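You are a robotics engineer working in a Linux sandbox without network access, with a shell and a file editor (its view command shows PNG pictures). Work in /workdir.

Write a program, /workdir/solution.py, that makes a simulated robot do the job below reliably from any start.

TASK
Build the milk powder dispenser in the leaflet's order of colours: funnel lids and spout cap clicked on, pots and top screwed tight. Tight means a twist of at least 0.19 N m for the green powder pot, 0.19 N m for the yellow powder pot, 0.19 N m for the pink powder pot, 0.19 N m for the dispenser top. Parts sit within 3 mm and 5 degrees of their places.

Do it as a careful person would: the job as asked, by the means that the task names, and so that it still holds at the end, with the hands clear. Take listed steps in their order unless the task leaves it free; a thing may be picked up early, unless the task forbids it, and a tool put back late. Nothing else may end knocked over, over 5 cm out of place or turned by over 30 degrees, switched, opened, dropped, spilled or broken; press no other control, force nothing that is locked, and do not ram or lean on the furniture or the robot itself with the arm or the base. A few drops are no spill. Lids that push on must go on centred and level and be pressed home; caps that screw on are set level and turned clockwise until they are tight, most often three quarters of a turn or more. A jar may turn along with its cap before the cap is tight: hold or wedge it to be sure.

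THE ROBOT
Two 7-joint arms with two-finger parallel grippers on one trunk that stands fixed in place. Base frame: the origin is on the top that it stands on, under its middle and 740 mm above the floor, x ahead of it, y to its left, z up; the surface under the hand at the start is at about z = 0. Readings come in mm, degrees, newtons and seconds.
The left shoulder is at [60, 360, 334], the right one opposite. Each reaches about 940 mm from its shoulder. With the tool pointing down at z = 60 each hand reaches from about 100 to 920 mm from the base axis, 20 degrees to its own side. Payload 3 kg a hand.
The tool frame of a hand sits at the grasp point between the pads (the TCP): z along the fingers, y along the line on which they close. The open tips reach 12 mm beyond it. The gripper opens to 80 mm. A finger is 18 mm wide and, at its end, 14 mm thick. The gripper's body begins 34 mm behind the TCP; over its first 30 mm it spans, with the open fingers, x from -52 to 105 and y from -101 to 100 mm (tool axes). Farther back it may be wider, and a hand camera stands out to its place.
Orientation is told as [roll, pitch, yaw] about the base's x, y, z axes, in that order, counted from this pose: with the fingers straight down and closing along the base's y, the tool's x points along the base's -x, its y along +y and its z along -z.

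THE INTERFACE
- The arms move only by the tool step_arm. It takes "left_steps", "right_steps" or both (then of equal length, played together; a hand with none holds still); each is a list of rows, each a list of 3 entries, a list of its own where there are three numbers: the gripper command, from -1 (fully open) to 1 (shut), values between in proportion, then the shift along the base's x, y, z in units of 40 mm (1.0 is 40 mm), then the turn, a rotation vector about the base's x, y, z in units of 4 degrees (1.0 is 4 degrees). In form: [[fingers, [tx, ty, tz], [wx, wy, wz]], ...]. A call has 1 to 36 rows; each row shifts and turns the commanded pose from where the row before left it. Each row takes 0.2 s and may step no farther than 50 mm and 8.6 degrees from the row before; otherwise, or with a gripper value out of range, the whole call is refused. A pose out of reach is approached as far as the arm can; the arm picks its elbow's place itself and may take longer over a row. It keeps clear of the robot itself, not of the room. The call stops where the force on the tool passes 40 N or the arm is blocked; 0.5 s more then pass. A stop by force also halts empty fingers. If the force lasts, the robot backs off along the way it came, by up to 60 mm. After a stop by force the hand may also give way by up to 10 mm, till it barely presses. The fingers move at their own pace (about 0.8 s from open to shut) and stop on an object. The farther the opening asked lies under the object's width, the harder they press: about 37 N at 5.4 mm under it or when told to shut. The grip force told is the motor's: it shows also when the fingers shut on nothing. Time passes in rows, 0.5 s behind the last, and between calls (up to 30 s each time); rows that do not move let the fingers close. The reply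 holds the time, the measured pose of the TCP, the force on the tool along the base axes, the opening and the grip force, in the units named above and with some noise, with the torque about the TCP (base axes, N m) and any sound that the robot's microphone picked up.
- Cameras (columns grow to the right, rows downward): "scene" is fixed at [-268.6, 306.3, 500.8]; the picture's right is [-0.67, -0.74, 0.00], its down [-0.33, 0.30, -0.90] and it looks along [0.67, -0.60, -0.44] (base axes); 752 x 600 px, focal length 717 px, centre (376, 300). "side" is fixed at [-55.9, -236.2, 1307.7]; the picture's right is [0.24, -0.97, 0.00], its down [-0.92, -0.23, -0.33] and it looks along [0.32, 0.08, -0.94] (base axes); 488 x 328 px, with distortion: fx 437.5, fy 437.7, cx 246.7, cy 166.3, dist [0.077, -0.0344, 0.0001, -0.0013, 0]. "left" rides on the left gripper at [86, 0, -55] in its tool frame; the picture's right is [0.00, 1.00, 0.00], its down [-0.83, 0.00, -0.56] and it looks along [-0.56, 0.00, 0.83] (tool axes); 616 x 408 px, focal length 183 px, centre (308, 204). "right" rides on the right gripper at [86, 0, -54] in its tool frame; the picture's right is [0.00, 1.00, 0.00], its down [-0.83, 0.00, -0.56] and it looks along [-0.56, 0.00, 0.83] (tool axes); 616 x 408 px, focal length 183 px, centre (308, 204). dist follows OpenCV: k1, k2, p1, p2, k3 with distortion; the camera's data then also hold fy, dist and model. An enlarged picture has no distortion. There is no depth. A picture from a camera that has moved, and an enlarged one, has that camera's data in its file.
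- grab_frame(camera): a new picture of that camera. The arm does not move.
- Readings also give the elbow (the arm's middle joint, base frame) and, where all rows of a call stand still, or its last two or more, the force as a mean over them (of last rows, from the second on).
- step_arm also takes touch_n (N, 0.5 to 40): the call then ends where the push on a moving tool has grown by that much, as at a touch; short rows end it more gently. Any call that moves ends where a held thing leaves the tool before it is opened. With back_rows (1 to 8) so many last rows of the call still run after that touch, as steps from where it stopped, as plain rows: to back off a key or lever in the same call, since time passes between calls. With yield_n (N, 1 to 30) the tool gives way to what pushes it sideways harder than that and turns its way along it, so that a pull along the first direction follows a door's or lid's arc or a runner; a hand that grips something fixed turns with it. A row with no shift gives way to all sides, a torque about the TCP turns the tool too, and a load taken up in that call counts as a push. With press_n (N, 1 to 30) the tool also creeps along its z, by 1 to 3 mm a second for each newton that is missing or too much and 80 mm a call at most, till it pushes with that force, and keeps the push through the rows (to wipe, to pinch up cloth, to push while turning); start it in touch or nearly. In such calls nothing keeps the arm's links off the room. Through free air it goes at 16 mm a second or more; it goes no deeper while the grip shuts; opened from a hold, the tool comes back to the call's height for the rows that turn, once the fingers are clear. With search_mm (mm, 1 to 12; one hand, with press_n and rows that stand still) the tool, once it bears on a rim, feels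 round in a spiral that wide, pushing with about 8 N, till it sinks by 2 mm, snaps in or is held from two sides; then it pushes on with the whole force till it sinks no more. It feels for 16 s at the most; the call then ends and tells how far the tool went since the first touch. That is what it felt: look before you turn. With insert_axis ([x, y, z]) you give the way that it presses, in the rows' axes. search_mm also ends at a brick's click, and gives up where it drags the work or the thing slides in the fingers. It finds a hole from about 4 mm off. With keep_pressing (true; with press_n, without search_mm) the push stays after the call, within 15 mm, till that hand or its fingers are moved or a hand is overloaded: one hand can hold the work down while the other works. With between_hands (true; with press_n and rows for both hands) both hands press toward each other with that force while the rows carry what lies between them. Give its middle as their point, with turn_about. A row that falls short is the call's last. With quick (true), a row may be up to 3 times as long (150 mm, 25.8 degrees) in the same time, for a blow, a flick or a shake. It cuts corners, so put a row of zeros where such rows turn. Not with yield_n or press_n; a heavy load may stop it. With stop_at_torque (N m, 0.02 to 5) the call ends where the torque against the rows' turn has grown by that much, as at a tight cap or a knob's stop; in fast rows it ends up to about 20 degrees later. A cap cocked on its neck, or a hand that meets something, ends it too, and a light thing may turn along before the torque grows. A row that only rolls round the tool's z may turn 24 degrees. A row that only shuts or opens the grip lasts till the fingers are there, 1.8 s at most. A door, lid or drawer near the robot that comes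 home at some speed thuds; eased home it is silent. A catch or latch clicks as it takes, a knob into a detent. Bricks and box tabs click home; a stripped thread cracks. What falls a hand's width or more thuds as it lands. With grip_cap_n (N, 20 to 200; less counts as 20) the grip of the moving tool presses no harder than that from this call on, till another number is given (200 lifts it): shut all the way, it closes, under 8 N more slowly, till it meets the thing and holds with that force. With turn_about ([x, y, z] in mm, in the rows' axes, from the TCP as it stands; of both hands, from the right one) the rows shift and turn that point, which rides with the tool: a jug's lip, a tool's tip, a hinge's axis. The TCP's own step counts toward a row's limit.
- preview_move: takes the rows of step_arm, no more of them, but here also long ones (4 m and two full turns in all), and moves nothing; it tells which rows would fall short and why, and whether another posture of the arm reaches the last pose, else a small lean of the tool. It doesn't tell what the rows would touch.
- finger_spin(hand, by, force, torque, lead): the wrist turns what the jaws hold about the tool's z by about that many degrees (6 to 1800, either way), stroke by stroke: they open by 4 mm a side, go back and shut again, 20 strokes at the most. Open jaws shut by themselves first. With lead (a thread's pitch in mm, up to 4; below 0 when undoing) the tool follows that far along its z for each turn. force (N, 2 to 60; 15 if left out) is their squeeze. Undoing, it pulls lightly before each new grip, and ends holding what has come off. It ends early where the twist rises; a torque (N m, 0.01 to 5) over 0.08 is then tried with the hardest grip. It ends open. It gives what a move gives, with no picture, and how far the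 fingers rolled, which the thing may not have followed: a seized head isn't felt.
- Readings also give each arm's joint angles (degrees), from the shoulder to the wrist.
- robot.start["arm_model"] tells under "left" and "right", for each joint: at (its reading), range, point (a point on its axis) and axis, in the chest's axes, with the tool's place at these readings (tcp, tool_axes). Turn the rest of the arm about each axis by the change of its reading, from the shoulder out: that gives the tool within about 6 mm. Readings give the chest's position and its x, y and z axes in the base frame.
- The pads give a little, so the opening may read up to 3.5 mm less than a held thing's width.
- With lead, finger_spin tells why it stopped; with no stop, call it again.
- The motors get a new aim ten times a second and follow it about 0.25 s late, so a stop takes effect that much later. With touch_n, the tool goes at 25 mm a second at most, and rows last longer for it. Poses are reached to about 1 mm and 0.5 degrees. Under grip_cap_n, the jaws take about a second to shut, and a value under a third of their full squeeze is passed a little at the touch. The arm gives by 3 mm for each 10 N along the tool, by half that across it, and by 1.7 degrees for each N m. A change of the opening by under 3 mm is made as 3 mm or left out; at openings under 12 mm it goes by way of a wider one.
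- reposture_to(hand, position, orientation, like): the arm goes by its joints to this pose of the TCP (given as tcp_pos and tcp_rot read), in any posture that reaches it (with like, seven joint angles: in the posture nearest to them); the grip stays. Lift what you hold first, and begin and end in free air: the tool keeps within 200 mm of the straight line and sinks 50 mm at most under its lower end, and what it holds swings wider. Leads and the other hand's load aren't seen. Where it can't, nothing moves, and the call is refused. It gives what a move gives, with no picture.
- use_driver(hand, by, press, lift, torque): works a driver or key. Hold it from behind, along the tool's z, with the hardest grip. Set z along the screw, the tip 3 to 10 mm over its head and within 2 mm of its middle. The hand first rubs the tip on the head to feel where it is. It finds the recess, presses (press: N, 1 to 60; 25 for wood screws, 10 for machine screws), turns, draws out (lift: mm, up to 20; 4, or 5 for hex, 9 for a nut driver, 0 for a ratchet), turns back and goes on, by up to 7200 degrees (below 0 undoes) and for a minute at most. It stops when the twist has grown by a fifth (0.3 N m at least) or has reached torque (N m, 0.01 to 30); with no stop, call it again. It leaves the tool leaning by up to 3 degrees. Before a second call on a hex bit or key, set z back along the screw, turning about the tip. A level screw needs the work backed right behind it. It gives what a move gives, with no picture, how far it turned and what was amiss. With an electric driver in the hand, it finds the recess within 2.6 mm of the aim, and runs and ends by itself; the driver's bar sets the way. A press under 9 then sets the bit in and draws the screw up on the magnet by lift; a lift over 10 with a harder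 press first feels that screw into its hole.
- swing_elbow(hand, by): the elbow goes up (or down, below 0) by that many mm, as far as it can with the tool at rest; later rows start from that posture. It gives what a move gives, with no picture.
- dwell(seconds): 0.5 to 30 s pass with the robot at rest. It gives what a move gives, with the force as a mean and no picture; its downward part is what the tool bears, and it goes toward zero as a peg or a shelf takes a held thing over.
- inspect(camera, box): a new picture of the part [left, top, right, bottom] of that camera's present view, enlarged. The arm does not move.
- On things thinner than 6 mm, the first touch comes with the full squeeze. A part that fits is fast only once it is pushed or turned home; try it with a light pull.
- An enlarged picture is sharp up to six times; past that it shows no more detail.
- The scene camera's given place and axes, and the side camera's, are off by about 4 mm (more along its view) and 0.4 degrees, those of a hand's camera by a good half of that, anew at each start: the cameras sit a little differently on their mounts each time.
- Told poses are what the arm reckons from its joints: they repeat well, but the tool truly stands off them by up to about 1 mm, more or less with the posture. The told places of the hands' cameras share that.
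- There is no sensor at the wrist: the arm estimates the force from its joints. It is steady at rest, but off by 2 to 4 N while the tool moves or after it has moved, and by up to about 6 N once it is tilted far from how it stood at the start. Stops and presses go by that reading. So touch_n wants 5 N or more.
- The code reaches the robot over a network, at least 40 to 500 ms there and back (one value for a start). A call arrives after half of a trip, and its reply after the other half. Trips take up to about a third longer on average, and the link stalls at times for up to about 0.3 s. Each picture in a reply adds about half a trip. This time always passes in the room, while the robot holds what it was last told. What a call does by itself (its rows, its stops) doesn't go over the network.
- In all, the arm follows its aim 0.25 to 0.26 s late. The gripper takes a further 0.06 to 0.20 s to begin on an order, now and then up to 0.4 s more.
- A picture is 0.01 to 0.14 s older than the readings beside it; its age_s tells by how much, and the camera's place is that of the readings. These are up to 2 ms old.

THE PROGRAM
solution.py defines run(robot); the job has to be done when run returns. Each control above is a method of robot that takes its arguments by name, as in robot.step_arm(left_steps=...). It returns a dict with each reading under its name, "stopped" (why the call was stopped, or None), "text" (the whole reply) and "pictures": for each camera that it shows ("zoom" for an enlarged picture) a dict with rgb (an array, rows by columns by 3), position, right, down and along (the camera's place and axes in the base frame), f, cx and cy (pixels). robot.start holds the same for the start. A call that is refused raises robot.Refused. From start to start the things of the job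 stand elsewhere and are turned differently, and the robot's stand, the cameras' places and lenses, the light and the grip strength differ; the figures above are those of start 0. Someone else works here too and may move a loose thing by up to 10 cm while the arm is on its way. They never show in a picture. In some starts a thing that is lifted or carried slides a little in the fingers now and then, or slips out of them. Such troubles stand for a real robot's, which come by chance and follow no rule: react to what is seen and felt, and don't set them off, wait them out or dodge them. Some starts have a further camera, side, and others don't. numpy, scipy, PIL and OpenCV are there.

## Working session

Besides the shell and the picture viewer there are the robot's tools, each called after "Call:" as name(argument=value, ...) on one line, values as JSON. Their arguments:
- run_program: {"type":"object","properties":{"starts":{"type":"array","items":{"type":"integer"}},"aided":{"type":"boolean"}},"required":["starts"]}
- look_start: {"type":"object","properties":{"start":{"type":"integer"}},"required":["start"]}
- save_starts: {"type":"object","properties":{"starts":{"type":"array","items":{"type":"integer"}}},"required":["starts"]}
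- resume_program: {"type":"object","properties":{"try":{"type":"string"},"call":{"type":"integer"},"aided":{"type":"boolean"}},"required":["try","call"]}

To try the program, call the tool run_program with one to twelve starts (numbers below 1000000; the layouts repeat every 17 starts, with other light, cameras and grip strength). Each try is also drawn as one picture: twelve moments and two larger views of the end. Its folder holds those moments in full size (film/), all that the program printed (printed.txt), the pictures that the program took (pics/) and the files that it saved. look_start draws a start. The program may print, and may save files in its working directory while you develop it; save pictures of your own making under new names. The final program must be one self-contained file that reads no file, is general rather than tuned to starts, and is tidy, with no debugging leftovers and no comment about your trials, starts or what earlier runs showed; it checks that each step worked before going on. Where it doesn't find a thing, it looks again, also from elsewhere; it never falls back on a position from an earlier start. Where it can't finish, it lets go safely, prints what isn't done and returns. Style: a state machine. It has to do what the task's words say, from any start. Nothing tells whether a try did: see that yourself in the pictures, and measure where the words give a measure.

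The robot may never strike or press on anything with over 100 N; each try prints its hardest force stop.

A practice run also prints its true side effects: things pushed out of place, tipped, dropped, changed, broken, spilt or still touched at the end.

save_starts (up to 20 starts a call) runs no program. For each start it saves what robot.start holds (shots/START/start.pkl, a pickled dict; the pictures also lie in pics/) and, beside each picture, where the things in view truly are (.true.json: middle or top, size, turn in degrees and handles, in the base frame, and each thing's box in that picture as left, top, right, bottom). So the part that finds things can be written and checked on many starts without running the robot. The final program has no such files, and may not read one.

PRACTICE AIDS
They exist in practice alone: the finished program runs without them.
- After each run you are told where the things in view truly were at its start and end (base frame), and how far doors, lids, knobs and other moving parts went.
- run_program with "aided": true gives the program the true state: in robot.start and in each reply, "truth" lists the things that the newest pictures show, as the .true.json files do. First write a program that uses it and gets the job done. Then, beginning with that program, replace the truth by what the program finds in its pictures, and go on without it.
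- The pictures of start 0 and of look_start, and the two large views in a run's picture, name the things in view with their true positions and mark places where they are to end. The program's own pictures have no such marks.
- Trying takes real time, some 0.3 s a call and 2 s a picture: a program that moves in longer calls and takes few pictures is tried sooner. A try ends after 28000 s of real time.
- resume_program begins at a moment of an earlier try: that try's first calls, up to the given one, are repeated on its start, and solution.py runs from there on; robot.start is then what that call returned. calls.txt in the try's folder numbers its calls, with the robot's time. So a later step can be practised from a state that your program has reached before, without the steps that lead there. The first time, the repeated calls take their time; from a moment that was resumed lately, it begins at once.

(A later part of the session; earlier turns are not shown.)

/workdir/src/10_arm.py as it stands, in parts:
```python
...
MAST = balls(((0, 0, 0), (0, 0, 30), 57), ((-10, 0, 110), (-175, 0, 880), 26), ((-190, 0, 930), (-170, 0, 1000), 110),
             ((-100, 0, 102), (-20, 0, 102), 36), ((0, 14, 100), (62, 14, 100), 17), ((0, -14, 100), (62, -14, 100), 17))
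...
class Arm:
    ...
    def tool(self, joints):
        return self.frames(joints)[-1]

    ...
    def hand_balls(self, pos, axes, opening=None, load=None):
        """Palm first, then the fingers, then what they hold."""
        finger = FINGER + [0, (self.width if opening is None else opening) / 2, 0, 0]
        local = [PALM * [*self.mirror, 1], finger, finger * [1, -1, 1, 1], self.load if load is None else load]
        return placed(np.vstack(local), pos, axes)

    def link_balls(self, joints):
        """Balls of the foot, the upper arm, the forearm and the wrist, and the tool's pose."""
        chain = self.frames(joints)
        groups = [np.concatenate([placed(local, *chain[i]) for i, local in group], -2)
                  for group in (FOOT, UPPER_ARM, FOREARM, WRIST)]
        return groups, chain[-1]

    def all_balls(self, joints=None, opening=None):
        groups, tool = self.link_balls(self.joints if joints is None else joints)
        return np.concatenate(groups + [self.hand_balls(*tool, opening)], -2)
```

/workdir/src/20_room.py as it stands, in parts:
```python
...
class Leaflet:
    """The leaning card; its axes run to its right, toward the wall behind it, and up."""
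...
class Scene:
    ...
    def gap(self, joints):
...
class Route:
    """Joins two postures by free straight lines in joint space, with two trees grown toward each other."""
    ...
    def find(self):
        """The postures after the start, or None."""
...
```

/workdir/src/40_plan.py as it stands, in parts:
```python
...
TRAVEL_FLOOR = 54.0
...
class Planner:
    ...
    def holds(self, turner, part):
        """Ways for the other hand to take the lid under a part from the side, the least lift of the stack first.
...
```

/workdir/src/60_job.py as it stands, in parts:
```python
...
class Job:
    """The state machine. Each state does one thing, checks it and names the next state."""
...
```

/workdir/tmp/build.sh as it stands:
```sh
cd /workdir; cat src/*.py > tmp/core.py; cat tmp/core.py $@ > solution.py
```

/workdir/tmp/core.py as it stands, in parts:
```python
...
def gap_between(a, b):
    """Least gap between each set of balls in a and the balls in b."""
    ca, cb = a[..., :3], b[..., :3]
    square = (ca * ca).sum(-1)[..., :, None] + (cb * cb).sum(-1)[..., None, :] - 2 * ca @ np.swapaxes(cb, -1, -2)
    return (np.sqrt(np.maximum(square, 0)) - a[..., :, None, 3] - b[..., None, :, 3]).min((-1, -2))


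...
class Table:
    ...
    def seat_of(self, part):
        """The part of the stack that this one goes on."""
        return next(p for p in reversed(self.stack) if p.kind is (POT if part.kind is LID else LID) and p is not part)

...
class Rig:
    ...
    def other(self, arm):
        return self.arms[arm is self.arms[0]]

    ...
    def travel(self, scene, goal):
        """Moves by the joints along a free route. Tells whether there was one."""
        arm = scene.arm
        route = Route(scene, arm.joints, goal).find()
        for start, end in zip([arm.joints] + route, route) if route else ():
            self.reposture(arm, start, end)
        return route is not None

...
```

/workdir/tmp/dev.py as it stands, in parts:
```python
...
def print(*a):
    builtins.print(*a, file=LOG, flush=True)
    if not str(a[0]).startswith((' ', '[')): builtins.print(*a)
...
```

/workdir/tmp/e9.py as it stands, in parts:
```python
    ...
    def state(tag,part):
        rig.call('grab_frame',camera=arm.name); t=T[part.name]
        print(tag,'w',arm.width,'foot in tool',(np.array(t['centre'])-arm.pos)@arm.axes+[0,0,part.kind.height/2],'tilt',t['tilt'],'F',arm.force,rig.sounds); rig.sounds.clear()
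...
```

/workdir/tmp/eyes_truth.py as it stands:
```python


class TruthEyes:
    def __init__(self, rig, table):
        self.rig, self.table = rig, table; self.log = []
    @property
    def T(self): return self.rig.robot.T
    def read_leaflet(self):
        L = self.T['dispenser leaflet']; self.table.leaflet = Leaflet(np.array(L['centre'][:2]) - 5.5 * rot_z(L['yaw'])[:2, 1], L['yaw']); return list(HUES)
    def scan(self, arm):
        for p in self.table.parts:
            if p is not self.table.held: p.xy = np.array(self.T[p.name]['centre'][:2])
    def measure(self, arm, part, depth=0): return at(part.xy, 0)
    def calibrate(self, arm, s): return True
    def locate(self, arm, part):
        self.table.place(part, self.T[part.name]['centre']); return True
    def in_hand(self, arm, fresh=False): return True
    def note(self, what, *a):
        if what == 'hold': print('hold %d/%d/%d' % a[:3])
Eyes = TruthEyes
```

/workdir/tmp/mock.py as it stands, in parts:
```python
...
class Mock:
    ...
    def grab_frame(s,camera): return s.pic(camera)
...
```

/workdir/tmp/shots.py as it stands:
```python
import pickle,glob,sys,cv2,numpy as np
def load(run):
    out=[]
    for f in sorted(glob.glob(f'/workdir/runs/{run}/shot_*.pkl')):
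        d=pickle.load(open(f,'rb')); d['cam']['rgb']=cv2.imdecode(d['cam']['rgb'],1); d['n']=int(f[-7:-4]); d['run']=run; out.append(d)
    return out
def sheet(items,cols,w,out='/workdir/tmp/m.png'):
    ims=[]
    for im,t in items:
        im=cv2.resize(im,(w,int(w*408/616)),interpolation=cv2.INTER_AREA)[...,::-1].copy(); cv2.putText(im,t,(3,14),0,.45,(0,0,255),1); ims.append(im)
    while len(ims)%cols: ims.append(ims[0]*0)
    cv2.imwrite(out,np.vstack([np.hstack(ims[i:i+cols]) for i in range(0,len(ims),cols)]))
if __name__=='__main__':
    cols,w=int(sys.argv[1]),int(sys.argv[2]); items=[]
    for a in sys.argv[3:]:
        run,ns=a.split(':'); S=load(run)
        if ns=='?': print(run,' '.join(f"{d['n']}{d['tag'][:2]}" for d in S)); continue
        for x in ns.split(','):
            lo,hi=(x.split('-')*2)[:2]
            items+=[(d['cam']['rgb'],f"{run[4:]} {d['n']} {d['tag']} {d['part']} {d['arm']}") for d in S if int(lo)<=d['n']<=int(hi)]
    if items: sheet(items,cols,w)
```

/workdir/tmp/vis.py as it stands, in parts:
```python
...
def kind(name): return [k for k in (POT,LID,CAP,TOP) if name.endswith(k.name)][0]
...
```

```bash
cd /workdir && cat src/60_job.py
```

```text
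# ----------------------------------------------------------------------- job

TWIST_AIMED = 0.42
EASY_GRASP = 2.0
TRIES = 7
LOOKOUTS = (("right", (400, -330), 0), ("left", (350, 90), 0), ("left", (350, 90), -150), ("right", (400, -330), 120),
            ("left", (280, 200), 180), ("right", (280, -150), 180), ("right", (350, -400), -90), ("left", (300, 150), 90),
            ("left", (400, -100), -60), ("right", (300, -50), 45))


class Job:
    """The state machine. Each state does one thing, checks it and names the next state."""

    def __init__(self, robot):
        self.rig = Rig(robot)
        self.table = Table()
        self.plan = Planner(self.rig, self.table)
        self.eyes = Eyes(self.rig, self.table)
        self.steps = list(self.table.parts)
        self.fast = []
        self.uncalibrated = list(self.rig.arms)
        self.arm = self.rig.arms[0]
        self.way = self.spot = None
        self.retreat = []
        self.troubles = Counter()

    @property
    def part(self):
        """The part that is being worked on."""
        return self.steps[len(self.fast)]

    def run(self):
        state = self.take_stand
        while state:
            try:
                state = state()
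            except Trouble as trouble:
                print(f"{state.__name__}: {trouble}")
                self.troubles[len(self.fast)] += 1
                state = self.recover if self.troubles[len(self.fast)] <= TRIES else self.give_up

    # -- shared moves

    def go(self, ways):
        """Has the other arm make way, then travels to the start of the first way that there is a route to."""
        for way in ways[:1] + ways[1:40:8]:
            arm, other = way.arm, self.rig.other(way.arm)
            postures = np.array([*np.linspace(arm.joints, way.path[0], 5)[1:], *way.path[::3]])
            away = self.plan.way_out(other, np.concatenate(arm.all_balls(postures)))
            if away is not None and not self.rig.travel(self.plan.scene(other, floor=TRAVEL_FLOOR), away):
                continue
            if gap_between(arm.all_balls(way.path), other.all_balls()).min() < 10:
                continue
            if self.rig.travel(self.plan.scene(arm, floor=TRAVEL_FLOOR), way.path[0]):
                self.way = way
                return arm
        raise Trouble("there is no free way for the arm")

    def open_for(self, ways, part):
        for arm in self.rig.arms:
            if any(way.arm is arm for way in ways[:40]) and abs(arm.opening - part.kind.opening) > 1:
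                self.rig.grip(arm, part.kind.opening)

    def reach_down(self, part, pos, axes):
        """Brings the open fingers round a part, by touch for the last stretch."""
        arm = self.arm
        self.rig.move(arm, pos + back_off(axes) * (part.top + 20 - pos[2]) / HOVER, axes)
        if self.rig.move(arm, pos, axes, pace=5.0, touch_n=9.0, may_stop=True):
            raise Trouble(f"the fingers met something over the {part.name}")
        self.rig.settle(arm, pos, axes, within=0.7)

    def take(self, part):
        arm = self.arm
        self.rig.grip(arm, 0.0)
        if abs(arm.width - part.kind.grip_width) > 5:
            raise Trouble(f"the fingers shut to {arm.width} mm on the {part.name}")
        self.table.grip = Grip(part, (at(part.xy, part.foot) - arm.pos) @ arm.axes, UP @ arm.axes)
        arm.load = self.table.grip.balls()

    def check_grip(self, fresh=False):
        if not self.eyes.in_hand(self.arm, fresh):
            raise Trouble(f"the {self.table.held.name} does not show in the fingers")

    def held_foot(self):
        return self.arm.pos + self.arm.axes @ self.table.grip.foot

    def let_go(self):
        part = self.table.held
        self.table.place(part, self.held_foot())
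        self.arm.load, self.table.grip = NO_LOAD, None
        self.rig.grip(self.arm, part.kind.opening)

    def ease(self):
        """Takes the push off, so that the hand stays put when it opens."""
        self.rig.step(self.arm, rows=5, press_n=2.0)

    def lower(self, depth):
        """Down until it touches. Tells whether it did."""
        return self.rig.step(self.arm, -depth * UP, pace=1.0, touch_n=6.0, may_stop=True)

    def set_down(self):
        """Lowers what is held until it stands on the table, and lets go."""
        height = self.held_foot()[2] - self.table.held.foot
        if height > 12:
            self.rig.step(self.arm, (10 - height) * UP, pace=10.0)
        self.lower(min(height, 12.0) + 6)
        self.let_go()

    def release_hold(self):
        """The holder opens and goes back the way it came."""
        holder = self.rig.other(self.arm)
        self.rig.grip(holder, 80.0)
        while self.retreat:
            joints = self.retreat.pop()
            try:
                self.rig.move(holder, *holder.tool(joints), pace=12.0)
            except Trouble:
                self.rig.reposture(holder, holder.joints, joints)

    def fittings(self, arm):
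        seat = self.table.seat_of(self.part)
        return self.plan.fittings(arm, self.part, seat.xy, seat.foot + self.part.kind.lands)

    # -- states that look

    def take_stand(self):
        for arm in self.rig.arms:
            self.rig.step(arm, (LOOKOUT_HEIGHT - arm.pos[2]) * UP, pace=35.0)
        for arm, (_, xy, _) in zip(self.rig.arms, LOOKOUTS):
            self.rig.move(arm, at(xy, LOOKOUT_HEIGHT), pace=35.0)
        return self.read_leaflet

    def read_leaflet(self):
        for turn in (0.0, 40.0, -80.0):
            for arm in self.rig.arms if turn else ():
                self.rig.step(arm, turn=turn * UP, spin=20.0)
            order = self.eyes.read_leaflet()
            if order:
                self.steps[:8] = [self.table.part(kind, colour) for colour in order for kind in (POT, LID)]
                return self.decide
        raise Trouble("the leaflet cannot be read")

    def search(self):
        for name, xy, yaw in LOOKOUTS:
            ways = self.plan.lookouts(self.rig.arms[name == "left"], xy, yaw)
            if ways:
                self.eyes.scan(self.go(ways))
            if not self.table.lost():
                return self.decide
        raise Trouble("not found: " + ", ".join(part.name for part in self.table.lost()))

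    def calibrate(self):
        """Looks at one part from three sides, to learn where the hand's camera truly sits."""
        arm = self.uncalibrated[0]
        marks = [part for part in self.table.parts if part.kind in (POT, LID)]
        marks.sort(key=lambda part: abs(norm(part.xy - arm.shoulder[:2]) - 480))
        for part in marks[self.troubles[0] % 3:]:
            ways = self.plan.rolls(arm, part)
            if ways and ways[0].score > 8:
                self.go(ways)
                self.eyes.scan(arm)
                break
        else:
            raise Trouble(f"there is no room to turn the {arm.name} hand over a part")
        if part.xy is None or norm(part.xy - arm.pos[:2]) > 25:
            return self.decide
        sightings = []
        for turn in (0.0, -90.0, -90.0):
            if turn:
                self.rig.step(arm, turn=turn * UP, spin=20.0)
            sightings.append((self.eyes.measure(arm, part, depth=10.0), arm.axes))
        if any(foot is None for foot, _ in sightings) or not self.eyes.calibrate(arm, sightings):
            raise Trouble(f"the looks at the {part.name} disagree")
        self.uncalibrated.remove(arm)
        return self.decide

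    def decide(self):
        if self.table.leaflet is None:
            return self.read_leaflet
        if self.table.lost():
            return self.search
        if self.uncalibrated:
            return self.calibrate
        if self.table.held:
            return self.carry if self.spot is None else self.put_down
        if len(self.fast) == len(self.steps):
            return self.finish
        if self.part in self.table.stack:
            return self.regrip
        return self.approach if self.table.stack else self.choose_site

    # -- states that fetch

    def choose_site(self):
        self.spot = self.plan.site(self.steps)
        if norm(self.spot - self.part.xy) > 1:
            return self.approach
        self.table.stack.append(self.part)
        self.fast.append(self.part)
        return self.decide

    def approach(self):
        """Goes over the next part. One that no hand can take straight to the stack is first set elsewhere."""
        part, plan, arms = self.part, self.plan, self.rig.arms
        if not self.table.stack:
            options = [plan.grasps(arm, part, lean=lean) for lean in (0.0, *LEANS) for arm in arms
                       if plan.grasps(arm, part, self.spot, lean)]
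            ways = max(filter(None, options), default=[], key=lambda ways: ways[0].score - 0.6 * abs(lean_of(ways[0].axes)))
        else:
            self.spot = None
            takers = [arm for arm in arms if self.fittings(arm)]
            ways = best_first(way for arm in takers for way in plan.grasps(arm, part))
            if not ways or ways[0].score < EASY_GRASP:
                needed = ways[0].score + 6 if ways else -np.inf
                options = filter(None, (plan.grasps(arm, part, lean=lean) for lean in (0.0, *LEANS) for arm in arms))
                for option in sorted(options, key=lambda ways: 0.2 * abs(lean_of(ways[0].axes)) - ways[0].score)[:4]:
                    if option[0].score > needed:
                        self.spot = plan.better_spot(option[0].arm, part, lean_of(option[0].axes), takers)
                    if self.spot is not None:
                        ways = option
                        break
        if not ways:
            raise Trouble(f"no hand can reach the {part.name}")
        self.open_for(ways, part)
        self.arm = self.go(ways)
        return self.grasp

    def grasp(self):
        arm, part, axes = self.arm, self.part, self.way.axes
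        planned = part.xy
        self.eyes.scan(arm)
        if self.table.lost() or norm(part.xy - planned) > 12:
            return self.decide
        if not self.eyes.locate(arm, part):
            self.table.place(part, None)
            raise Trouble(f"the {part.name} is not where it was")
        pos = at(part.xy, part.kind.grip_level(lean_of(axes)))
        if self.plan.scene(arm, [part]).hand_gap(pos, axes) < -2:
            raise Trouble(f"there is less room round the {part.name} than it seemed")
        self.reach_down(part, pos, axes)
        self.take(part)
        self.table.vacated.append(part.xy)
        self.check_grip(fresh=True)
        self.rig.step(arm, back_off(axes), pace=12.0)
        return self.decide

    def put_down(self):
        arm, part = self.arm, self.part
        self.go(self.plan.grasps(arm, part, self.spot, self.table.grip.lean))
        self.check_grip()
        pos, axes = self.table.grip.tool_pose(at(self.spot, 0), self.way.axes)
        self.rig.move(arm, pos + 8 * UP, axes, pace=12.0)
        self.set_down()
        self.rig.step(arm, back_off(arm.axes))
        if not self.table.stack:
            self.table.stack.append(part)
            self.fast.append(part)
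        return self.decide

    def carry(self):
        self.go(self.fittings(self.arm))
        return self.set_on

    # -- states that fit

    def set_on(self):
        arm, part = self.arm, self.part
        seat = self.table.seat_of(part)
        planned = seat.xy
        self.check_grip()
        if not self.eyes.locate(arm, seat) or norm(seat.xy - planned) > 12:
            self.table.place(seat, None)
            self.eyes.scan(arm)
            raise Trouble("the stack is not where it was")
        lands = seat.foot + part.kind.lands
        pos, axes = self.table.grip.tool_pose(at(seat.xy, lands), self.way.axes)
        self.rig.move(arm, pos + (self.table.stack[-1].top + 8 - lands) * UP, axes, pace=12.0)
        self.rig.settle(arm, pos + 9 * UP, axes)
        self.rig.sounds.clear()
        touched = self.lower(14.0)
        above = self.held_foot()[2] - lands
        self.eyes.note("landed", part, above + part.kind.lands, touched)
        if above > 3.0:
            raise Trouble(f"the {part.name} sits {above:.1f} mm too high")
        return self.start_thread if part.kind.screws else self.click

    def mounted(self):
        part = self.part
        part.foot = self.table.seat_of(part).foot + part.kind.seats
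        self.table.stack.append(part)

    def click(self):
        arm, part = self.arm, self.part
        for force in (14.0, 30.0, 30.0):
            if not self.rig.heard("snap", "click"):
                self.rig.step(arm, rows=8, press_n=force, may_stop=True)
        self.ease()
        self.eyes.note("pressed", part, self.held_foot()[2] - self.table.seat_of(part).foot, self.rig.sounds)
        if not self.rig.heard("snap", "click"):
            raise Trouble(f"the {part.name} did not click")
        self.mounted()
        self.fast.append(part)
        self.let_go()
        return self.withdraw

    def stroke(self, press):
        """Turns the held part clockwise under a push. Tells how far it sank."""
        height = self.arm.pos[2]
        self.rig.step(self.arm, turn=-STROKE * UP, press_n=press)
        self.ease()
        self.eyes.note("stroke", self.part, height - self.arm.pos[2], self.rig.sounds)
        return height - self.arm.pos[2]

    def start_thread(self):
        if self.stroke(12.0) < 0.9:
            raise Trouble(f"the thread of the {self.part.name} did not take")
        self.mounted()
        self.let_go()
        self.rig.step(self.arm, turn=STROKE * UP, spin=20.0)
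        return self.screw

    def screw(self):
        """Two more strokes run the thread down; the stack turns along once it is home."""
        for press in (12.0, 24.0):
            if press > 12:
                self.rig.step(self.arm, turn=STROKE * UP, spin=20.0)
            self.take(self.part)
            self.stroke(press)
            self.let_go()
        return self.tighten

    def tighten(self):
        """The other hand holds the lid below and feels the twist; a low stack is lifted for it."""
        arm, part, rig = self.arm, self.part, self.rig
        holder, rolled = rig.other(arm), 0.0
        if holder.opening < 80:
            rig.grip(holder, 80.0)
        for roll, lift, way in list(islice(self.plan.holds(arm, part), 4)):
            if roll != rolled:
                rig.step(arm, turn=(roll - rolled) * UP, spin=20.0)
                rolled = roll
            if rig.travel(self.plan.scene(holder, floor=TRAVEL_FLOOR), way.path[0]):
                break
        else:
            raise Trouble("the other hand cannot reach the lid")
        self.eyes.note("hold", roll, lift, way.score, way.path[0])
        self.take(part)
        if lift:
            self.check_grip(fresh=True)
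            rig.step(arm, lift * UP, pace=10.0)
            self.check_grip()
        pos = self.held_foot() - HOLD_BELOW * UP
        for back in (STANDOFF, 0.0):
            self.retreat.append(holder.joints)
            rig.move(holder, pos - back * way.axes[:, 2], way.axes, pace=10.0)
        rig.settle(holder, pos, way.axes, within=0.7)
        rig.grip(holder, 0.0)
        rest, twist = holder.moment[2], 0.0
        for _ in range(int(TWIST_ROOM / 2)):
            rig.step(arm, turn=-2 * UP)
            twist = rest - holder.moment[2]
            self.eyes.note("twist", twist)
            if twist >= TWIST_AIMED:
                self.fast.append(part)
                break
        self.eyes.note("twisted", part, holder.width, holder.force, arm.force, rig.sounds)
        self.release_hold()
        if lift:
            self.set_down()
        else:
            self.let_go()
        if part not in self.fast:
            raise Trouble(f"the {part.name} took a twist of only {twist:.2f} N m")
        return self.withdraw

    def regrip(self):
        """Goes back to a part that is on its thread but not yet tight."""
        part = self.part
        ways = best_first(way for arm in self.rig.arms for way in self.fittings(arm))
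        self.open_for(ways, part)
        arm = self.arm = self.go(ways)
        if not self.eyes.locate(arm, part):
            self.table.place(part, None)
            raise Trouble("the stack is not where it was")
        self.reach_down(part, at(part.xy, part.foot + part.kind.grip_height), self.way.axes)
        return self.screw

    def withdraw(self):
        top = self.table.stack[-1]
        self.rig.step(self.arm, HOVER * UP)
        if not self.eyes.locate(self.arm, top):
            self.table.place(top, None)
            raise Trouble("the stack does not stand as it should")
        return self.decide

    # -- states that end or mend

    def come_clear(self):
        """Brings both hands back to free air. A loose part stays in the hand if it is still there."""
        arm, table = self.arm, self.table
        if self.retreat:
            self.release_hold()
        if table.held and arm.width < table.held.kind.grip_width - 9:
            table.place(table.held, None)
            arm.load, table.grip = NO_LOAD, None
        if table.held in table.stack:
            self.set_down()
        if not table.held and arm.opening < 40:
            self.rig.grip(arm, 80.0)
        if lean_of(arm.axes) < 45 and self.plan.scene(arm, floor=TRAVEL_FLOOR).hand_gap(arm.pos, arm.axes) < 0:
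            self.rig.step(arm, back_off(arm.axes), pace=12.0)

    def recover(self):
        self.come_clear()
        return self.decide

    def finish(self):
        print("The dispenser is built.")

    def give_up(self):
        try:
            self.come_clear()
            if self.table.held:
                spots = self.plan.free_spots(self.part, 20.0)
                self.spot = spots[np.argmin(norm(spots - self.arm.pos[:2]))]
                self.put_down()
        except Trouble as trouble:
            print(f"give_up: {trouble}")
        print("Not done: " + ", ".join(part.name for part in self.steps if part not in self.fast))


def run(robot):
    Job(robot).run()
```

```bash
cd /workdir && ls runs | tail -20; ls tmp; grep -n "refused\|hold \|tighten" runs/018_start40/log.txt | cut -c1-330 | head -40; sed -n 205,240p runs/018_start40/calls.txt | cut -c1-300
```

```text
013_start8
014_start0
015_start0
016_start17
016_start19
016_start21
016_start24
016_start31
016_start32
017_start21
018_start34
018_start35
018_start36
018_start37
018_start38
018_start39
018_start40
018_start41
018_start42
018_start43
build.sh
build_truth.sh
colstat.py
core.py
dev.py
devlib.py
diag.py
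diag2.py
e1.py
e10.py
e11.py
e12.py
e2.py
e3.py
e4.py
e5.py
e6.py
e7.py
e8.py
e9.py
eyes_truth.py
hyp.py
kin.py
m.png
mock.py
model.py
mont.py
prof.py
prof2.py
prof_now.py
profopt.py
rzmap.py
sheet.py
sheet_left.png
sheet_right.png
sheet_scene.png
sheet_side.png
shots.py
stats.py
t_caps.py
t_foot.py
t_geo.py
t_hand.py
t_hole.py
t_k2.py
t_kin.py
t_leaf.py
t_trk.py
t_x.py
vis.py
80:  hold 180.0 101.0 -3.31 [ 104.77    9.78  -11.99  164.05 -116.74   85.31 -184.78]
113:tighten: reposture_to was refused: it found no way there; nothing moved
118:tighten: reposture_to was refused: it found no way there; nothing moved
123:tighten: reposture_to was refused: it found no way there; nothing moved
128:tighten: reposture_to was refused: it found no way there; nothing moved
133:tighten: reposture_to was refused: it found no way there; nothing moved
138:tighten: reposture_to was refused: it found no way there; nothing moved
143:tighten: reposture_to was refused: it found no way there; nothing moved
148:tighten: reposture_to was refused: it found no way there; nothing moved
205 327.5 s step_arm
206 333.0 s step_arm
207 334.8 s step_arm
208 336.1 s step_arm
209 338.8 s step_arm
210 340.7 s step_arm
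211 346.2 s step_arm
212 347.9 s step_arm
213 349.5 s step_arm
214 353.2 s step_arm
215 364.2 s reposture_to
216 365.9 s reposture_to
217 367.6 s reposture_to
218 369.4 s reposture_to
219 370.8 s reposture_to
220 372.2 s reposture_to
221 377.0 s reposture_to
222 378.6 s reposture_to
223 380.7 s reposture_to
224 382.5 s reposture_to
225 384.4 s reposture_to
226 386.2 s reposture_to
227 387.5 s reposture_to
228 387.7 s inspect
229 389.4 s step_arm
230 391.7 s step_arm
231 392.6 s step_arm
232 393.6 s step_arm
233 394.5 s step_arm
234 396.3 s step_arm
235 401.9 s step_arm
236 403.6 s step_arm
237 404.9 s step_arm
238 407.6 s step_arm
239 409.3 s step_arm
240 414.8 s step_arm
```

```bash
cd /workdir && grep -n "refused\|  hold " runs/018_start37/log.txt runs/018_start39/log.txt | cut -c1-330 | head -40; grep -h "  hold " runs/018_start*/log.txt | cut -c1-200 | head -60; cat tmp/mock.py | head -120
```

```text
runs/018_start37/log.txt:82:tighten: reposture_to was refused: it found no way there; nothing moved
runs/018_start37/log.txt:87:  hold 180.0 79.0 -1.52 [  71.76    8.99    1.63  165.01 -151.5    84.84 -183.09]
runs/018_start37/log.txt:150:  hold 180.0 25.0 1.18 [  39.6    25.26  -34.12  141.42   72.14  108.82 -168.43]
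runs/018_start37/log.txt:180:  hold 45.0 0.0 5.76 [  78.82    9.22   -5.41  164.58 -151.36   84.1  -182.23]
runs/018_start37/log.txt:223:  hold 180.0 0.0 -1.48 [  45.87    1.08   -1.82  166.02  148.4    78.98 -173.25]
runs/018_start39/log.txt:76:tighten: reposture_to was refused: it found no way there; nothing moved
runs/018_start39/log.txt:81:tighten: reposture_to was refused: it found no way there; nothing moved
runs/018_start39/log.txt:86:tighten: reposture_to was refused: it found no way there; nothing moved
runs/018_start39/log.txt:91:tighten: reposture_to was refused: it found no way there; nothing moved
runs/018_start39/log.txt:92:regrip: reposture_to was refused: it found no way there; nothing moved
runs/018_start39/log.txt:97:  hold 180.0 123.0 -3.05 [  44.49   10.72   51.83  170.51 -114.71   96.49 -186.05]
runs/018_start39/log.txt:132:tighten: reposture_to was refused: it found no way there; nothing moved
runs/018_start39/log.txt:137:  hold 180.0 69.0 -4.63 [ 127.8     6.17  -18.13  171.57 -100.14   87.66 -182.19]
runs/018_start39/log.txt:169:  hold 180.0 0.0 -1.2 [  24.87   60.24   30.04   77.     13.01  130.93 -145.22]
runs/018_start39/log.txt:211:  hold 45.0 0.0 3.97 [  32.15   31.46   -2.95  115.17   50.27  114.05 -156.04]
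  hold 90.0 101.0 9.2 [  68.5    25.03    3.56  133.96 -136.57   75.42 -195.42]
  hold 90.0 25.0 1.59 [   1.5    34.29  -20.87  120.04   65.8   112.96 -160.75]
  hold 90.0 0.0 12.5 [ -31.66   32.95   13.95  121.39   55.45   99.1  -154.03]
  hold 90.0 0.0 7.94 [  -4.76   28.49  -14.92  122.04   63.38  111.3  -156.89]
  hold 180.0 101.0 2.45 [  77.17    8.98   -3.08  165.13 -150.73   84.61 -182.46]
  hold 180.0 47.0 -1.22 [  31.03    9.46   11.73  164.51  147.4    83.72 -178.27]
  hold 45.0 0.0 6.93 [  78.93    8.82   -4.77  165.49 -150.64   84.65 -182.17]
  hold 180.0 0.0 -0.14 [  58.85    5.99  -24.47  159.79  124.07   83.7  -166.41]
  hold 180.0 79.0 -4.58 [  15.17   19.77   28.25  148.05  161.44   73.49 -184.23]
  hold 180.0 25.0 2.3 [  24.21   36.33  -27.6   119.17   69.71  115.86 -161.06]
  hold 135.0 0.0 12.15 [   2.71   39.83   -0.79  106.26   52.54  112.66 -154.06]
  hold 135.0 0.0 3.23 [  18.99   30.15  -22.47  121.09   67.21  113.73 -157.2 ]
  hold 180.0 79.0 -1.52 [  71.76    8.99    1.63  165.01 -151.5    84.84 -183.09]
  hold 180.0 25.0 1.18 [  39.6    25.26  -34.12  141.42   72.14  108.82 -168.43]
  hold 45.0 0.0 5.76 [  78.82    9.22   -5.41  164.58 -151.36   84.1  -182.23]
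  hold 180.0 0.0 -1.48 [  45.87    1.08   -1.82  166.02  148.4    78.98 -173.25]
  hold 90.0 79.0 3.24 [  30.48   31.23  -16.1   124.38   66.69  108.55 -160.55]
  hold 90.0 79.0 3.46 [  27.71   30.83  -13.92  124.61   65.38  107.84 -160.47]
  hold 90.0 79.0 3.82 [  19.57   28.87   -5.92  127.15   62.5   104.31 -160.19]
  hold 90.0 25.0 1.87 [  19.9    28.97   -6.31  126.98   62.57  104.51 -160.21]
  hold 135.0 0.0 11.56 [  30.31   12.19   -4.22  158.94  116.02   86.87 -171.61]
  hold 90.0 0.0 4.83 [  13.11   24.01   -0.14  128.73   60.95  104.1  -156.42]
  hold 180.0 123.0 -3.05 [  44.49   10.72   51.83  170.51 -114.71   96.49 -186.05]
  hold 180.0 69.0 -4.63 [ 127.8     6.17  -18.13  171.57 -100.14   87.66 -182.19]
  hold 180.0 0.0 -1.2 [  24.87   60.24   30.04   77.     13.01  130.93 -145.22]
  hold 45.0 0.0 3.97 [  32.15   31.46   -2.95  115.17   50.27  114.05 -156.04]
  hold 180.0 101.0 -3.31 [ 104.77    9.78  -11.99  164.05 -116.74   85.31 -184.78]
  hold 90.0 123.0 -2.96 [ 129.64   20.78  -48.37  155.53 -125.54   71.57 -179.22]
  hold 90.0 47.0 -4.85 [  57.12   32.08   32.35  130.23 -100.71  103.46 -203.81]
  hold 180.0 0.0 13.55 [  19.16   25.8   -22.74  136.3    77.28  104.33 -163.35]
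  hold 45.0 0.0 3.83 [  17.18   34.73  -15.93  111.09   57.86  118.36 -156.47]
  hold 180.0 79.0 1.75 [  20.73   25.52   24.1   136.23  145.34   67.64 -177.2 ]
  hold 180.0 25.0 0.96 [  41.72   22.98    3.76  137.37  148.55   72.28 -171.15]
  hold 90.0 0.0 12.13 [  -6.28   25.48   -7.63  133.59   64.37  102.54 -162.56]
  hold 135.0 0.0 1.3 [  -4.76   34.47   -1.05  109.59   45.56  117.33 -155.68]
  hold 45.0 101.0 9.34 [  67.57   11.27   13.23  161.26 -129.42   87.05 -187.62]
  hold 180.0 25.0 1.54 [  59.02   16.02   11.12  151.86 -139.92   82.41 -190.3 ]
  hold 45.0 0.0 4.04 [  64.79   15.73    5.65  151.89 -139.24   81.5  -189.26]
  hold 0.0 0.0 2.66 [  14.59   30.76  -10.47  117.17   57.12  113.69 -156.5 ]
"""Kinematic stand-in for the robot, to test planning without the simulator."""
import sys,pickle,glob,json,time,os,copy
import numpy as np
class Mock:
    class Refused(Exception): pass
    def __init__(s,ns,i,things=None):
        s.ns=ns; st=pickle.load(open(f'/workdir/shots/{i}/start.pkl','rb'))
        s.T={}
        for f in glob.glob(f'/workdir/shots/{i}/pics/*.true.json'):
            for t in json.load(open(f))['things']: s.T[t['name']]=t
        if things: things(s.T)
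        s.A={h:ns['Arm'](h,st) for h in('left','right')}; s.J={h:a.joints for h,a in s.A.items()}; s.W={'left':80.,'right':80.}
        s.held={}; s.tw=0; s.n=0; s.stack=[]; s.travel=0
        s.start=dict(st,truth=list(copy.deepcopy(s.T).values()))
    def reply(s,text='',stopped=None):
        ns=s.ns; r={'text':text,'stopped':stopped,'truth':list(copy.deepcopy(s.T).values()),'pictures':{}}; s.n+=1
        for h,a in s.A.items():
            p,R=a.tool(s.J[h]); r.update({h+'_tcp_pos':p,h+'_tcp_rot':ns['Rotation'].from_matrix(R@ns['TOOL_DOWN']).as_euler('xyz',degrees=True),h+'_joint angles':s.J[h],h+'_wrist_force':[0,0,0],h+'_moment':[0,0,-s.tw],h+'_grip_width':s.W[h]})
        return r
    def setj(s,h,J):
        d=s.A[h].tool(J)[0]-s.A[h].tool(s.J[h])[0]; s.J[h]=J
        if s.held.get(h):
            for n in (s.stack if s.held[h] in s.stack and len(s.stack)>1 else [s.held[h]]): s.T[n]['centre']=list(np.array(s.T[n]['centre'])+d)
    def step_arm(s,left_steps=None,right_steps=None,**k):
        h='left' if left_steps else 'right'; rows=left_steps or right_steps; a=s.A[h]
        sh=np.sum([r[1] for r in rows],0)*40; tu=np.sum([r[2] for r in rows],0)*4; w=(1-rows[0][0])*40; text=''; stop=None
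        p,R=a.tool(s.J[h])
        if w<1 and s.W[h]>w and not s.held.get(h) and abs(R[2,2])>.5:
            n=min(s.T,key=lambda n:np.linalg.norm(np.array(s.T[n]['centre'])-p)+(0 if not s.stack or n not in s.stack[:-1] else 99)); s.held[h]=n; s.W[h]=18.5 if 'lid' in n else s.T[n]['size'][0]
        elif w<1 and abs(R[2,2])<.5: s.W[h]=58
        elif w>1: s.W[h]=w; s.held[h]=None; s.tw=0
        if abs(tu[2]+2)<.01: s.tw+=.2
        if 'touch_n' in k and s.held.get(h):
            n=s.held[h]; t=s.T[n]; foot=t['centre'][2]-t['size'][2]/2
            if n in s.stack or n=='blue powder pot': floor=s.stack.index(n)//2*54 if n in s.stack else 0
            elif np.linalg.norm(np.array(t['centre'][:2])-s.T['blue powder pot']['centre'][:2])>30: floor=0
            else:
                if not s.stack: s.stack.append('blue powder pot')
                b=[m for m in s.stack if ('pot' if 'lid' in n else 'lid') in m][-1]; floor=s.T[b]['centre'][2]-s.T[b]['size'][2]/2+(47 if 'lid' in n else 19 if 'cap' in n else 13.4)
            if foot+sh[2]<floor: sh[2]=floor-foot; stop='touch'; s.pending=n
        if k.get('press_n',0)>5 and s.held.get(h):
            n=s.held[h]
            if n not in s.stack:
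                sh[2]-=1 if 'lid' in n else 1.5 if 'cap' in n else 5.4; text='heard: snap' if 'lid' in n or 'cap' in n else ''
                s.setj(h,a.follow(s.J[h],sh)[-1]); sh=sh*0; s.stack.append(n)
        path=a.follow(s.J[h],sh,tu)
        if a.slack(path).min()<0: text='out of reach'
        s.setj(h,path[-1])
        if stop and not s.stack and s.pending=='blue powder pot': s.stack.append(s.pending)
        return s.reply(text,stop)
    def reposture_to(s,hand,position,orientation,like):
        s.travel+=1; s.setj(hand,np.array(like)); return s.reply()
    def pic(s,key):
        r=s.reply(); r['pictures']={key:{'rgb':np.zeros((4,4,3),np.uint8)}}; return r
    def grab_frame(s,camera): return s.pic(camera)
    def inspect(s,camera,box): return s.pic('zoom')
    def dwell(s,seconds): return s.reply()
if __name__=='__main__':
    import io,contextlib,warnings,traceback
    warnings.simplefilter('ignore')
    src=''.join(open(f).read() for f in sorted(glob.glob('/workdir/src/*.py'))+['/workdir/tmp/eyes_truth.py']); os.makedirs('/tmp/mock',exist_ok=True); os.chdir('/tmp/mock')
    for i in map(int,sys.argv[1:]):
        ns={'__name__':'__main__'}; exec(src,ns); m=Mock(ns,i); t=time.time(); out=io.StringIO(); err=''
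        try:
            with contextlib.redirect_stdout(out): j=ns['Job'](m); j.run()
        except Exception as e: err=traceback.format_exc()[-600:] if 'Trouble' not in type(e).__name__ else str(e)
        print(i,'%.0fs'%(time.time()-t),'calls',m.n,'travel',m.travel,'site',j.table.parts[0].xy.round(),len(j.fast),err,[l[:90] for l in out.getvalue().split('\n')[:-1]],flush=True)
```

```bash
cd /workdir && head -40 tmp/e12.py; cat tmp/devlib.py | head -60; sed -n 70,118p runs/018_start40/log.txt | cut -c1-220; cat tmp/vis.py
```

```text
import re
def run(robot):
    rig = Rig(robot); arm, other = rig.arms
    for name, foot in (('other', other), ('own', arm)):
        F = placed(FOOT[0][1], *foot.frames(foot.joints)[0])
        for bearing in ((-30, -70) if name == 'other' else (0, 60)):
            d = rot_z(bearing)[:, 0]
            for z in (30, 120):
                out = []
                for rel in (0, 90, 180, 270):
                    yaw = bearing + rel; axes = tool_axes(yaw)
                    p0 = at(foot.shoulder, z) + d * 300
                    y0 = np.degrees(np.arctan2(-arm.axes[1, 0], -arm.axes[0, 0]))
                    best = None
                    for turn in (wrap(yaw - y0), wrap(yaw - y0) - 360 * np.sign(wrap(yaw - y0))):
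                        rows = [[-1, ((p0 - arm.pos) / 40).tolist(), [0, 0, float(turn) / 4]]] + [[-1, (-d * 6 / 40).tolist(), [0, 0, 0]]] * 33
                        t = robot.preview_move(right_steps=rows)['text']
                        m = re.search(r'row (\d+): ([^;)]*)', t)
                        if m and int(m.group(1)) > 1:
                            p = p0 - d * 6 * (int(m.group(1)) - 1); best = f"{rel}: r {norm((p - foot.shoulder)[:2]):.0f} gap {gap_between(arm.hand_balls(p, axes), F):.0f} {m.group(2)[-14:]}"; break
                    out.append(best or f'{rel}: -')
                print(name, bearing, z, out)
    print(t[:300])
import numpy as np, pickle, time
from scipy.spatial.transform import Rotation as Rot
R0=np.diag([-1.,1,-1])
def down(yaw): return Rot.from_euler('z',yaw,degrees=True).as_matrix()@R0
def proj(c,P):
    d=np.asarray(P,float)-c['position']; z=d@c['along']
    return np.array([c['cx']+c['f']*(d@c['right'])/z,c['cy']+c['f']*(d@c['down'])/z]),z
class Dev:
    def __init__(s,robot):
        s.r=robot; s.last=robot.start; s.g={'left':-1,'right':-1}; s.T={}; s.note(robot.start); s.n=0
    def note(s,r):
        if 'left_tcp_pos' in r: s.last=r
        for t in r.get('truth',[]): s.T[t['name']]=t
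        return r
    def call(s,name,**k):
        s.n+=1
        return s.note(getattr(s.r,name)(**k))
    def pos(s,h): return np.array(s.last[h+'_tcp_pos'],float)
    def R(s,h): return Rot.from_euler('xyz',s.last[h+'_tcp_rot'],degrees=True).as_matrix()@R0
    def show(s,h,tag=''):
        r=s.last
        std=('time','left_','right_','chest','left joints','right joints')
        extra=[l[:110] for l in r['text'].split('\n') if not l.startswith(std)]
        print(s.n,tag,'t',r['time'],'p',r[h+'_tcp_pos'],'r',r[h+'_tcp_rot'],'F',r[h+'_wrist_force'],'M',r[h+'_moment'],'w',r[h+'_grip_width'],r[h+'_finger_force'],'j7',r[h+'_joint angles'][6],extra)
    def rel(s,h,d=(0,0,0),w=(0,0,0),v=30,vw=8,n=None,tail=0,**k):
        d=np.array(d,float); w=np.array(w,float)
        if n is None: n=int(max(1,np.ceil(np.linalg.norm(d)/v),np.ceil(np.linalg.norm(w)/vw)))
        rows=[[s.g[h],list(d/n/40),list(w/n/4)]]*n+[[s.g[h],[0,0,0],[0,0,0]]]*tail
        for i in range(0,len(rows),36):
            r=s.call('step_arm',**{h+'_steps':rows[i:i+36]},**k)
            if r['stopped']: break
        return r
    def go(s,h,p,yaw=None,fix=False,**k):
        w=np.zeros(3)
        if yaw is not None:
            w=Rot.from_matrix(down(yaw)@s.R(h).T).as_rotvec(degrees=True)
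        r=s.rel(h,np.array(p)-s.pos(h),w,**k)
        if fix: s.go(h,p,yaw)
        return r
    def grip(s,h,width,**k):
        s.g[h]=1-width/40
        return s.rel(h,n=1,**k)
    def zoom(s,cam,P,rad,c=None):
        c=c or s.call('grab_frame',camera=cam)['pictures'][cam]
        p,z=proj(c,P); H,W=c['rgb'].shape[:2]
        h=max(H/12,rad*c['f']/z)
        return s.call('inspect',camera=cam,box=[max(0,p[0]-h*W/H),max(0,p[1]-h),min(W,p[0]+h*W/H),min(H,p[1]+h)])
    def tr(s,*names):
        s.call('grab_frame',camera='side')
        for n in names: print('   ',n,{k:s.T[n][k] for k in ('centre','yaw','tilt','foot_top_z')})
  scan #42 right grepot [-1.  1.] pinpot [-0. -0.]
  measure #44 green powder pot right err [-0.61  0.35] z -1.0 q 0.64 tilt 0
  in_hand #45 green powder pot [ 0.26 -0.06  0.55  0.16] q 0.62 fresh true [ 1.01 -0.19  1.01] 0 w 57.4
[102] carry green powder pot right score 21 lean -0 spot None
  in_hand #46 green powder pot [ 0.17 -0.    0.5  -0.49] q 0.58  true [ 0.16 -0.7   1.2 ] 0 w 57.4
  measure #47 blue funnel lid right err [-1.03 -0.2 ] z -0.5 q 0.66 tilt 0
  landed green powder pot 12.4 True
  stroke green powder pot 2.3 []
  stroke green powder pot 2.1 []
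  stroke green powder pot 1.0 []
  hold 180.0 101.0 -3.31 [ 104.77    9.78  -11.99  164.05 -116.74   85.31 -184.78]
  in_hand #48 green powder pot [ 1.24  0.6   0.1  -0.09] q 0.53 fresh true [0.85 0.73 0.01] 0 w 56.6
  in_hand #49 green powder pot [-0.58  0.15  0.04  0.5 ] q 0.55  true [0.58 0.06 0.21] 0 w 56.6
      twist 0.10
      twist 0.05
      twist 0.05
      twist 0.06
      twist 0.43
  twisted green powder pot 57.0 [-0.6 -4.5 -3. ] [-0.9  1.6  0.7] [] true z 8.0 rel 157.0 base [280.0, -41.0, 127.0] 0
  measure #50 green powder pot right err [-0.91 -0.31] z -0.0 q 0.65 tilt 0
[154] approach green funnel lid right score 16 lean -0 spot None
    cand #52 pink powder pot [ 479. -294.] 0.20 0.08
  scan #51 right grelid [ 0. -0.]
  measure #53 green funnel lid right err [-0.33  0.1 ] z 1.6 q 0.62 tilt 0
  in_hand #54 green funnel lid [-0.62 -0.05 -0.28  0.24] q 0.66 fresh true [-0.31  0.29 -0.  ] 0 w 18.6
[171] carry green funnel lid right score 18 lean -0 spot None
  in_hand #55 green funnel lid [-0.32  0.16 -0.06 -0.01] q 0.62  true [-1.11 -0.38  0.1 ] 0 w 18.6
  measure #56 green powder pot right err [-1.3  -0.53] z -1.1 q 0.59 tilt 0
  landed green funnel lid 47.4 True
   call 179 step_arm ['heard: snap']
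  pressed green funnel lid 45.99862866292216 ['heard: snap'] true z 46.0 rel 227.0 base [281.0, -41.0, 26.0] 0
  measure #57 green funnel lid right err [-0.99 -0.42] z 0.1 q 0.65 tilt 0
[186] approach yellow powder pot right score 22 lean -0 spot None
  scan #58 right yelpot [ 0. -1.]
  measure #59 yellow powder pot right err [-0.34 -0.69] z -0.7 q 0.69 tilt 0
  in_hand #60 yellow powder pot [-0.18  0.12  0.02 -0.41] q 0.69 fresh true [-0.09  0.3   0.  ] 0 w 57.0
[196] carry yellow powder pot right score 22 lean -0 spot None
  in_hand #61 yellow powder pot [-0.19  0.04  0.14  0.63] q 0.64  true [ 0.07 -0.32  0.2 ] 0 w 57.0
  measure #62 green funnel lid right err [-0.63 -0.67] z 0.0 q 0.63 tilt 0
  landed yellow powder pot 13.5 True
  stroke yellow powder pot 2.0 []
  stroke yellow powder pot 2.2 []
  stroke yellow powder pot 1.0 []
tighten: reposture_to was refused: it found no way there; nothing moved
[231] regrip yellow powder pot right score 23 lean -0 spot None
  measure #63 yellow powder pot right err [0.1  0.18] z -0.6 q 0.70 tilt 0
  stroke yellow powder pot -0.1 []
  stroke yellow powder pot 0.2 []
tighten: reposture_to was refused: it found no way there; nothing moved
import sys,pickle,time,warnings,json; sys.path.insert(0,'/workdir/tmp'); warnings.simplefilter('ignore')
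from shots import *
for f in ('00_head','10_arm','15_parts','20_room','30_rig','40_plan','45_view','50_eyes'): exec(open(f'/workdir/src/{f}.py').read())
np.set_printoptions(precision=1,suppress=True,linewidth=200)
def kind(name): return [k for k in (POT,LID,CAP,TOP) if name.endswith(k.name)][0]
ST=pickle.load(open('/workdir/shots/0/start.pkl','rb')); ARMS={h:Arm(h,ST) for h in('left','right')}
def view_of(d,shift=np.zeros(3)):
    if 'blockers' in d: return View(d['cam'],d['eye'],d['blockers'])
    B=[MAST]
    for h,a in ARMS.items():
        a.width=d['width'][h]; B.append(a.all_balls(d['joints'][h]))
    return View(d['cam'],d['pos']+d['axes']@([85.7,0,-54.4]+shift),np.vstack(B))
def truth_of(i):
    T={}
    for f in glob.glob(f'/workdir/shots/{i}/pics/*.true.json'):
        for t in json.load(open(f))['things']: T[t['name']]=t
    return T
def draw(d,v,pieces,foot,up):
    z=up; x=unit(np.cross([0,1.,0.1],z)); R=np.c_[x,np.cross(z,x),z]
    P,T,rim=outline(pieces,(v.eye-foot)@R); W=foot+P@R.T; im=cv2.resize(np.clip(d['cam']['rgb']*1.5,0,255).astype(np.uint8),None,fx=2,fy=2)
    for p,s,r in zip(v.pixels(W),v.sees(W),rim):
        cv2.circle(im,tuple(((p+.5)*2-.5).round().astype(int).tolist()),2 if s else 1,((255,0,0) if r else (255,255,0)) if s else (0,0,0),-1)
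    return im
```

```bash
cd /workdir && cat > tmp/mk_resume.py <<'EOF'
"""python3 tmp/mk_resume.py RUN SHOT : writes tmp/state.py that restores the job's knowledge from a logged shot."""
import sys,pickle,numpy as np
run,shot=sys.argv[1],int(sys.argv[2])
d=pickle.load(open(f'/workdir/runs/{run}/shot_{shot:03d}.pkl','rb'))
print('call',d['call'],d['stack'],d['held'])
s=dict(stack=d['stack'],known={k:None if v is None else v.tolist() for k,v in d['known'].items()},leaflet=[d['leaflet'][0].tolist(),float(d['leaflet'][1])])
open('/workdir/tmp/state.py','w').write('\nSTATE = '+repr(s)+'''
def restored(robot, stack=None):
    job = Job(robot); t = job.table; by = {p.name: p for p in t.parts}
    for n, xy in STATE['known'].items(): by[n].xy = None if xy is None else np.array(xy)
    t.leaflet = Leaflet(np.array(STATE['leaflet'][0]), STATE['leaflet'][1]); job.uncalibrated = []
    for n in stack or STATE['stack']:
        p = by[n]
        if t.stack: p.foot = t.seat_of(p).foot + p.kind.seats; p.xy = t.stack[0].xy
        t.stack.append(p); job.fast.append(p)
    return job
''')
EOF
python3 tmp/mk_resume.py 018_start40 62
cat > tmp/e13.py <<'EOF'

def run(robot):
    print(list(robot.start.keys()), list(robot.start['pictures']))
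    for h in ('left', 'right'):
        if h not in robot.start['pictures']: robot.start['pictures'][h] = robot.grab_frame(camera=h)['pictures'][h]
    job = restored(robot, STATE['stack'] + ['yellow powder pot']); job.fast.pop(); rig = job.rig
    arm = job.arm; holder = rig.other(arm)
    print('joints', arm.joints, holder.joints, holder.low, holder.high)
    call = rig.call
    def spy(control, **k):
        try:
            r = call(control, **k)
            if control == 'reposture_to': print('ok', np.array(k['like']).round(), 'got', (holder.joints - k['like']).round(1), 'gap %.0f' % job.plan.scene(holder).gap(holder.joints[None])[0], holder.pos.round())
            return r
        except Trouble as e:
            j = np.array(k['like']); line = np.linspace(holder.joints, j, 9)
            (foot, upper, fore, wrist), tool = holder.link_balls(line); hand = holder.hand_balls(*tool); links = np.concatenate([upper, fore, wrist], -2); O = arm.all_balls()
            print('REFUSED', j.round(), np.array(k['position']).round(), str(e)[25:])
            print('   trunk', gap_between(np.concatenate([wrist, hand], -2), np.concatenate([foot, upper], -2)).round(), 'fore', gap_between(hand, fore).round())
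            print('   mast', gap_between(np.concatenate([links, hand], -2), MAST).round(), 'other', gap_between(np.concatenate([links, hand], -2), O).round(), 'z', tool[0][:, 2].round())
            raise
    rig.call = spy
    for roll, lift, way in list(islice(job.plan.holds(arm, job.part), 4)):
        print(roll, lift, way.score, way.path[0])
    for roll, lift, way in list(islice(job.plan.holds(arm, job.part), 1)):
        scene = job.plan.scene(holder, floor=TRAVEL_FLOOR)
        print('route', np.array(Route(scene, holder.joints, way.path[0]).find()).round())
        rig.travel(scene, way.path[0])
EOF
sh tmp/build.sh tmp/dev.py tmp/state.py tmp/e13.py
```

```text
call 198 ['blue powder pot', 'blue funnel lid', 'green powder pot', 'green funnel lid'] ('yellow powder pot', array([-0.26575049, -0.10069209, 36.20114819]), array([-3.49065142e-03, -8.47032947e-22, -9.99993908e-01]))
```

Call:
resume_program(try="018_start40", call=214, aided=true)

```text
start 40: the program crashed; ended at 380 s after 10 calls; force stops 0; side effects: none; picture: runs/019_start40/film.png
truly, at the start (base frame, mm): blue powder pot middle [346.0, -264.0, 26.0], turned 62.0 degrees; blue funnel lid middle [188.0, -156.0, 12.0], turned 41.0 degrees; green powder pot middle [437.0, -442.0, 26.0], turned -85.0 degrees; green funnel lid middle [292.0, -352.0, 12.0], turned -123.0 degrees; yellow powder pot middle [192.0, 84.0, 26.0], turned -165.0 degrees; yellow funnel lid middle [62.0, 180.0, 12.0], turned 125.0 degrees; pink powder pot middle [519.0, -294.0, 26.0], turned -1.0 degrees; pink funnel lid middle [645.0, -478.0, 12.0], turned -131.0 degrees; spout cap middle [264.0, -170.0, 6.0], turned 132.0 degrees; dispenser top middle [407.0, -172.0, 14.0], turned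 86.0 degrees; dispenser leaflet middle [527.0, 7.0, 133.0], turned -44.0 degrees
truly, at the end (base frame, mm): blue powder pot middle [282.0, -41.0, 26.0], turned -107.0 degrees; blue funnel lid middle [282.0, -41.0, 58.0], turned -18.0 degrees; green powder pot middle [282.0, -41.0, 80.0], turned 140.0 degrees; green funnel lid middle [282.0, -41.0, 112.0], turned -8.0 degrees; yellow powder pot middle [282.0, -41.0, 134.0], turned -29.0 degrees; yellow funnel lid middle [62.0, 180.0, 12.0], turned 125.0 degrees; pink powder pot middle [519.0, -294.0, 26.0], turned -1.0 degrees; pink funnel lid middle [645.0, -478.0, 12.0], turned -131.0 degrees; spout cap middle [264.0, -170.0, 6.0], turned 132.0 degrees; dispenser top middle [407.0, -172.0, 14.0], turned 86.0 degrees; dispenser leaflet middle [527.0, 7.0, 133.0], turned -44.0 degrees
9.   26.  158.  -65.   28. -116.] got [ 1.   0.5 -0.6 -0.2 -1.3  1.   0.7] gap 77 [398. 150. 526.]
ok [  -2.  -67.   35.  170.  -87.    5. -155.] got [ 1.9  1.3 -1.2 -0.2 -1.4  2.1  0.3] gap 19 [374. 154. 398.]
ok [  20.  -53.   54.  170. -119.    2. -153.] got [-0.5 -0.6  0.7 -0.2 -0.4 -0.5  0.8] gap 9 [226.  61. 239.]
REFUSED [   9.  -62.   94.  166. -123.   26. -145.] [230.  15. 209.]  it found no way there; nothing moved
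REFUSED [  14.  -58.   74.  168. -121.   14. -149.] [235.  39. 233.]  it found no way there; nothing moved
ok [  17.  -55.   64.  169. -120.    8. -151.] got [-0.   0.3 -0.4 -0.1 -0.5 -0.1  0. ] gap 5 [233.  50. 238.]
REFUSED [  14.  -58.   74.  168. -121.   14. -149.] [235.  39. 233.]  it found no way there; nothing moved
Traceback (most recent call last):
  File "solution.py", line 546, in call
    reply = getattr(self.robot, control)(**arguments)
Refused: it found no way there; nothing moved

The above exception was the direct cause of the following exception:

Traceback (most recent call last):
  File "solution.py", line 1760, in run
    rig.travel(scene, way.path[0])
    ~~~~~~~~~~^^^^^^^^^^^^^^^^^^^^
  File "solution.py", line 593, in travel
    self.reposture(arm, start, end)
    ~~~~~~~~~~~~~~^^^^^^^^^^^^^^^^^
  File "solution.py", line 617, in reposture
    self.reposture(arm, start, middle, depth + 1)
    ~~~~~~~~~~~~~~^^^^^^^^^^^^^^^^^^^^^^^^^^^^^^^
  File "solution.py", line 618, in reposture
    self.reposture(arm, middle, end, depth + 1)
    ~~~~~~~~~~~~~~^^^^^^^^^^^^^^^^^^^^^^^^^^^^^
  File "solution.py", line 607, in reposture
    reply = self.call("reposture_to", hand=arm.name, position=pos.tolist(),
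  File "solution.py", line 1744, in spy
    r = call(control, **k)
  File "solution.py", line 1678, in spy
    r = call(control, **k); self.take(r); self.last = r
  File "solution.py", line 548, in call
    raise Trouble(f"{control} was refused: {refusal}") from refusal
<run_path>.Trouble: reposture_to was refused: it found no way there; nothing moved
```

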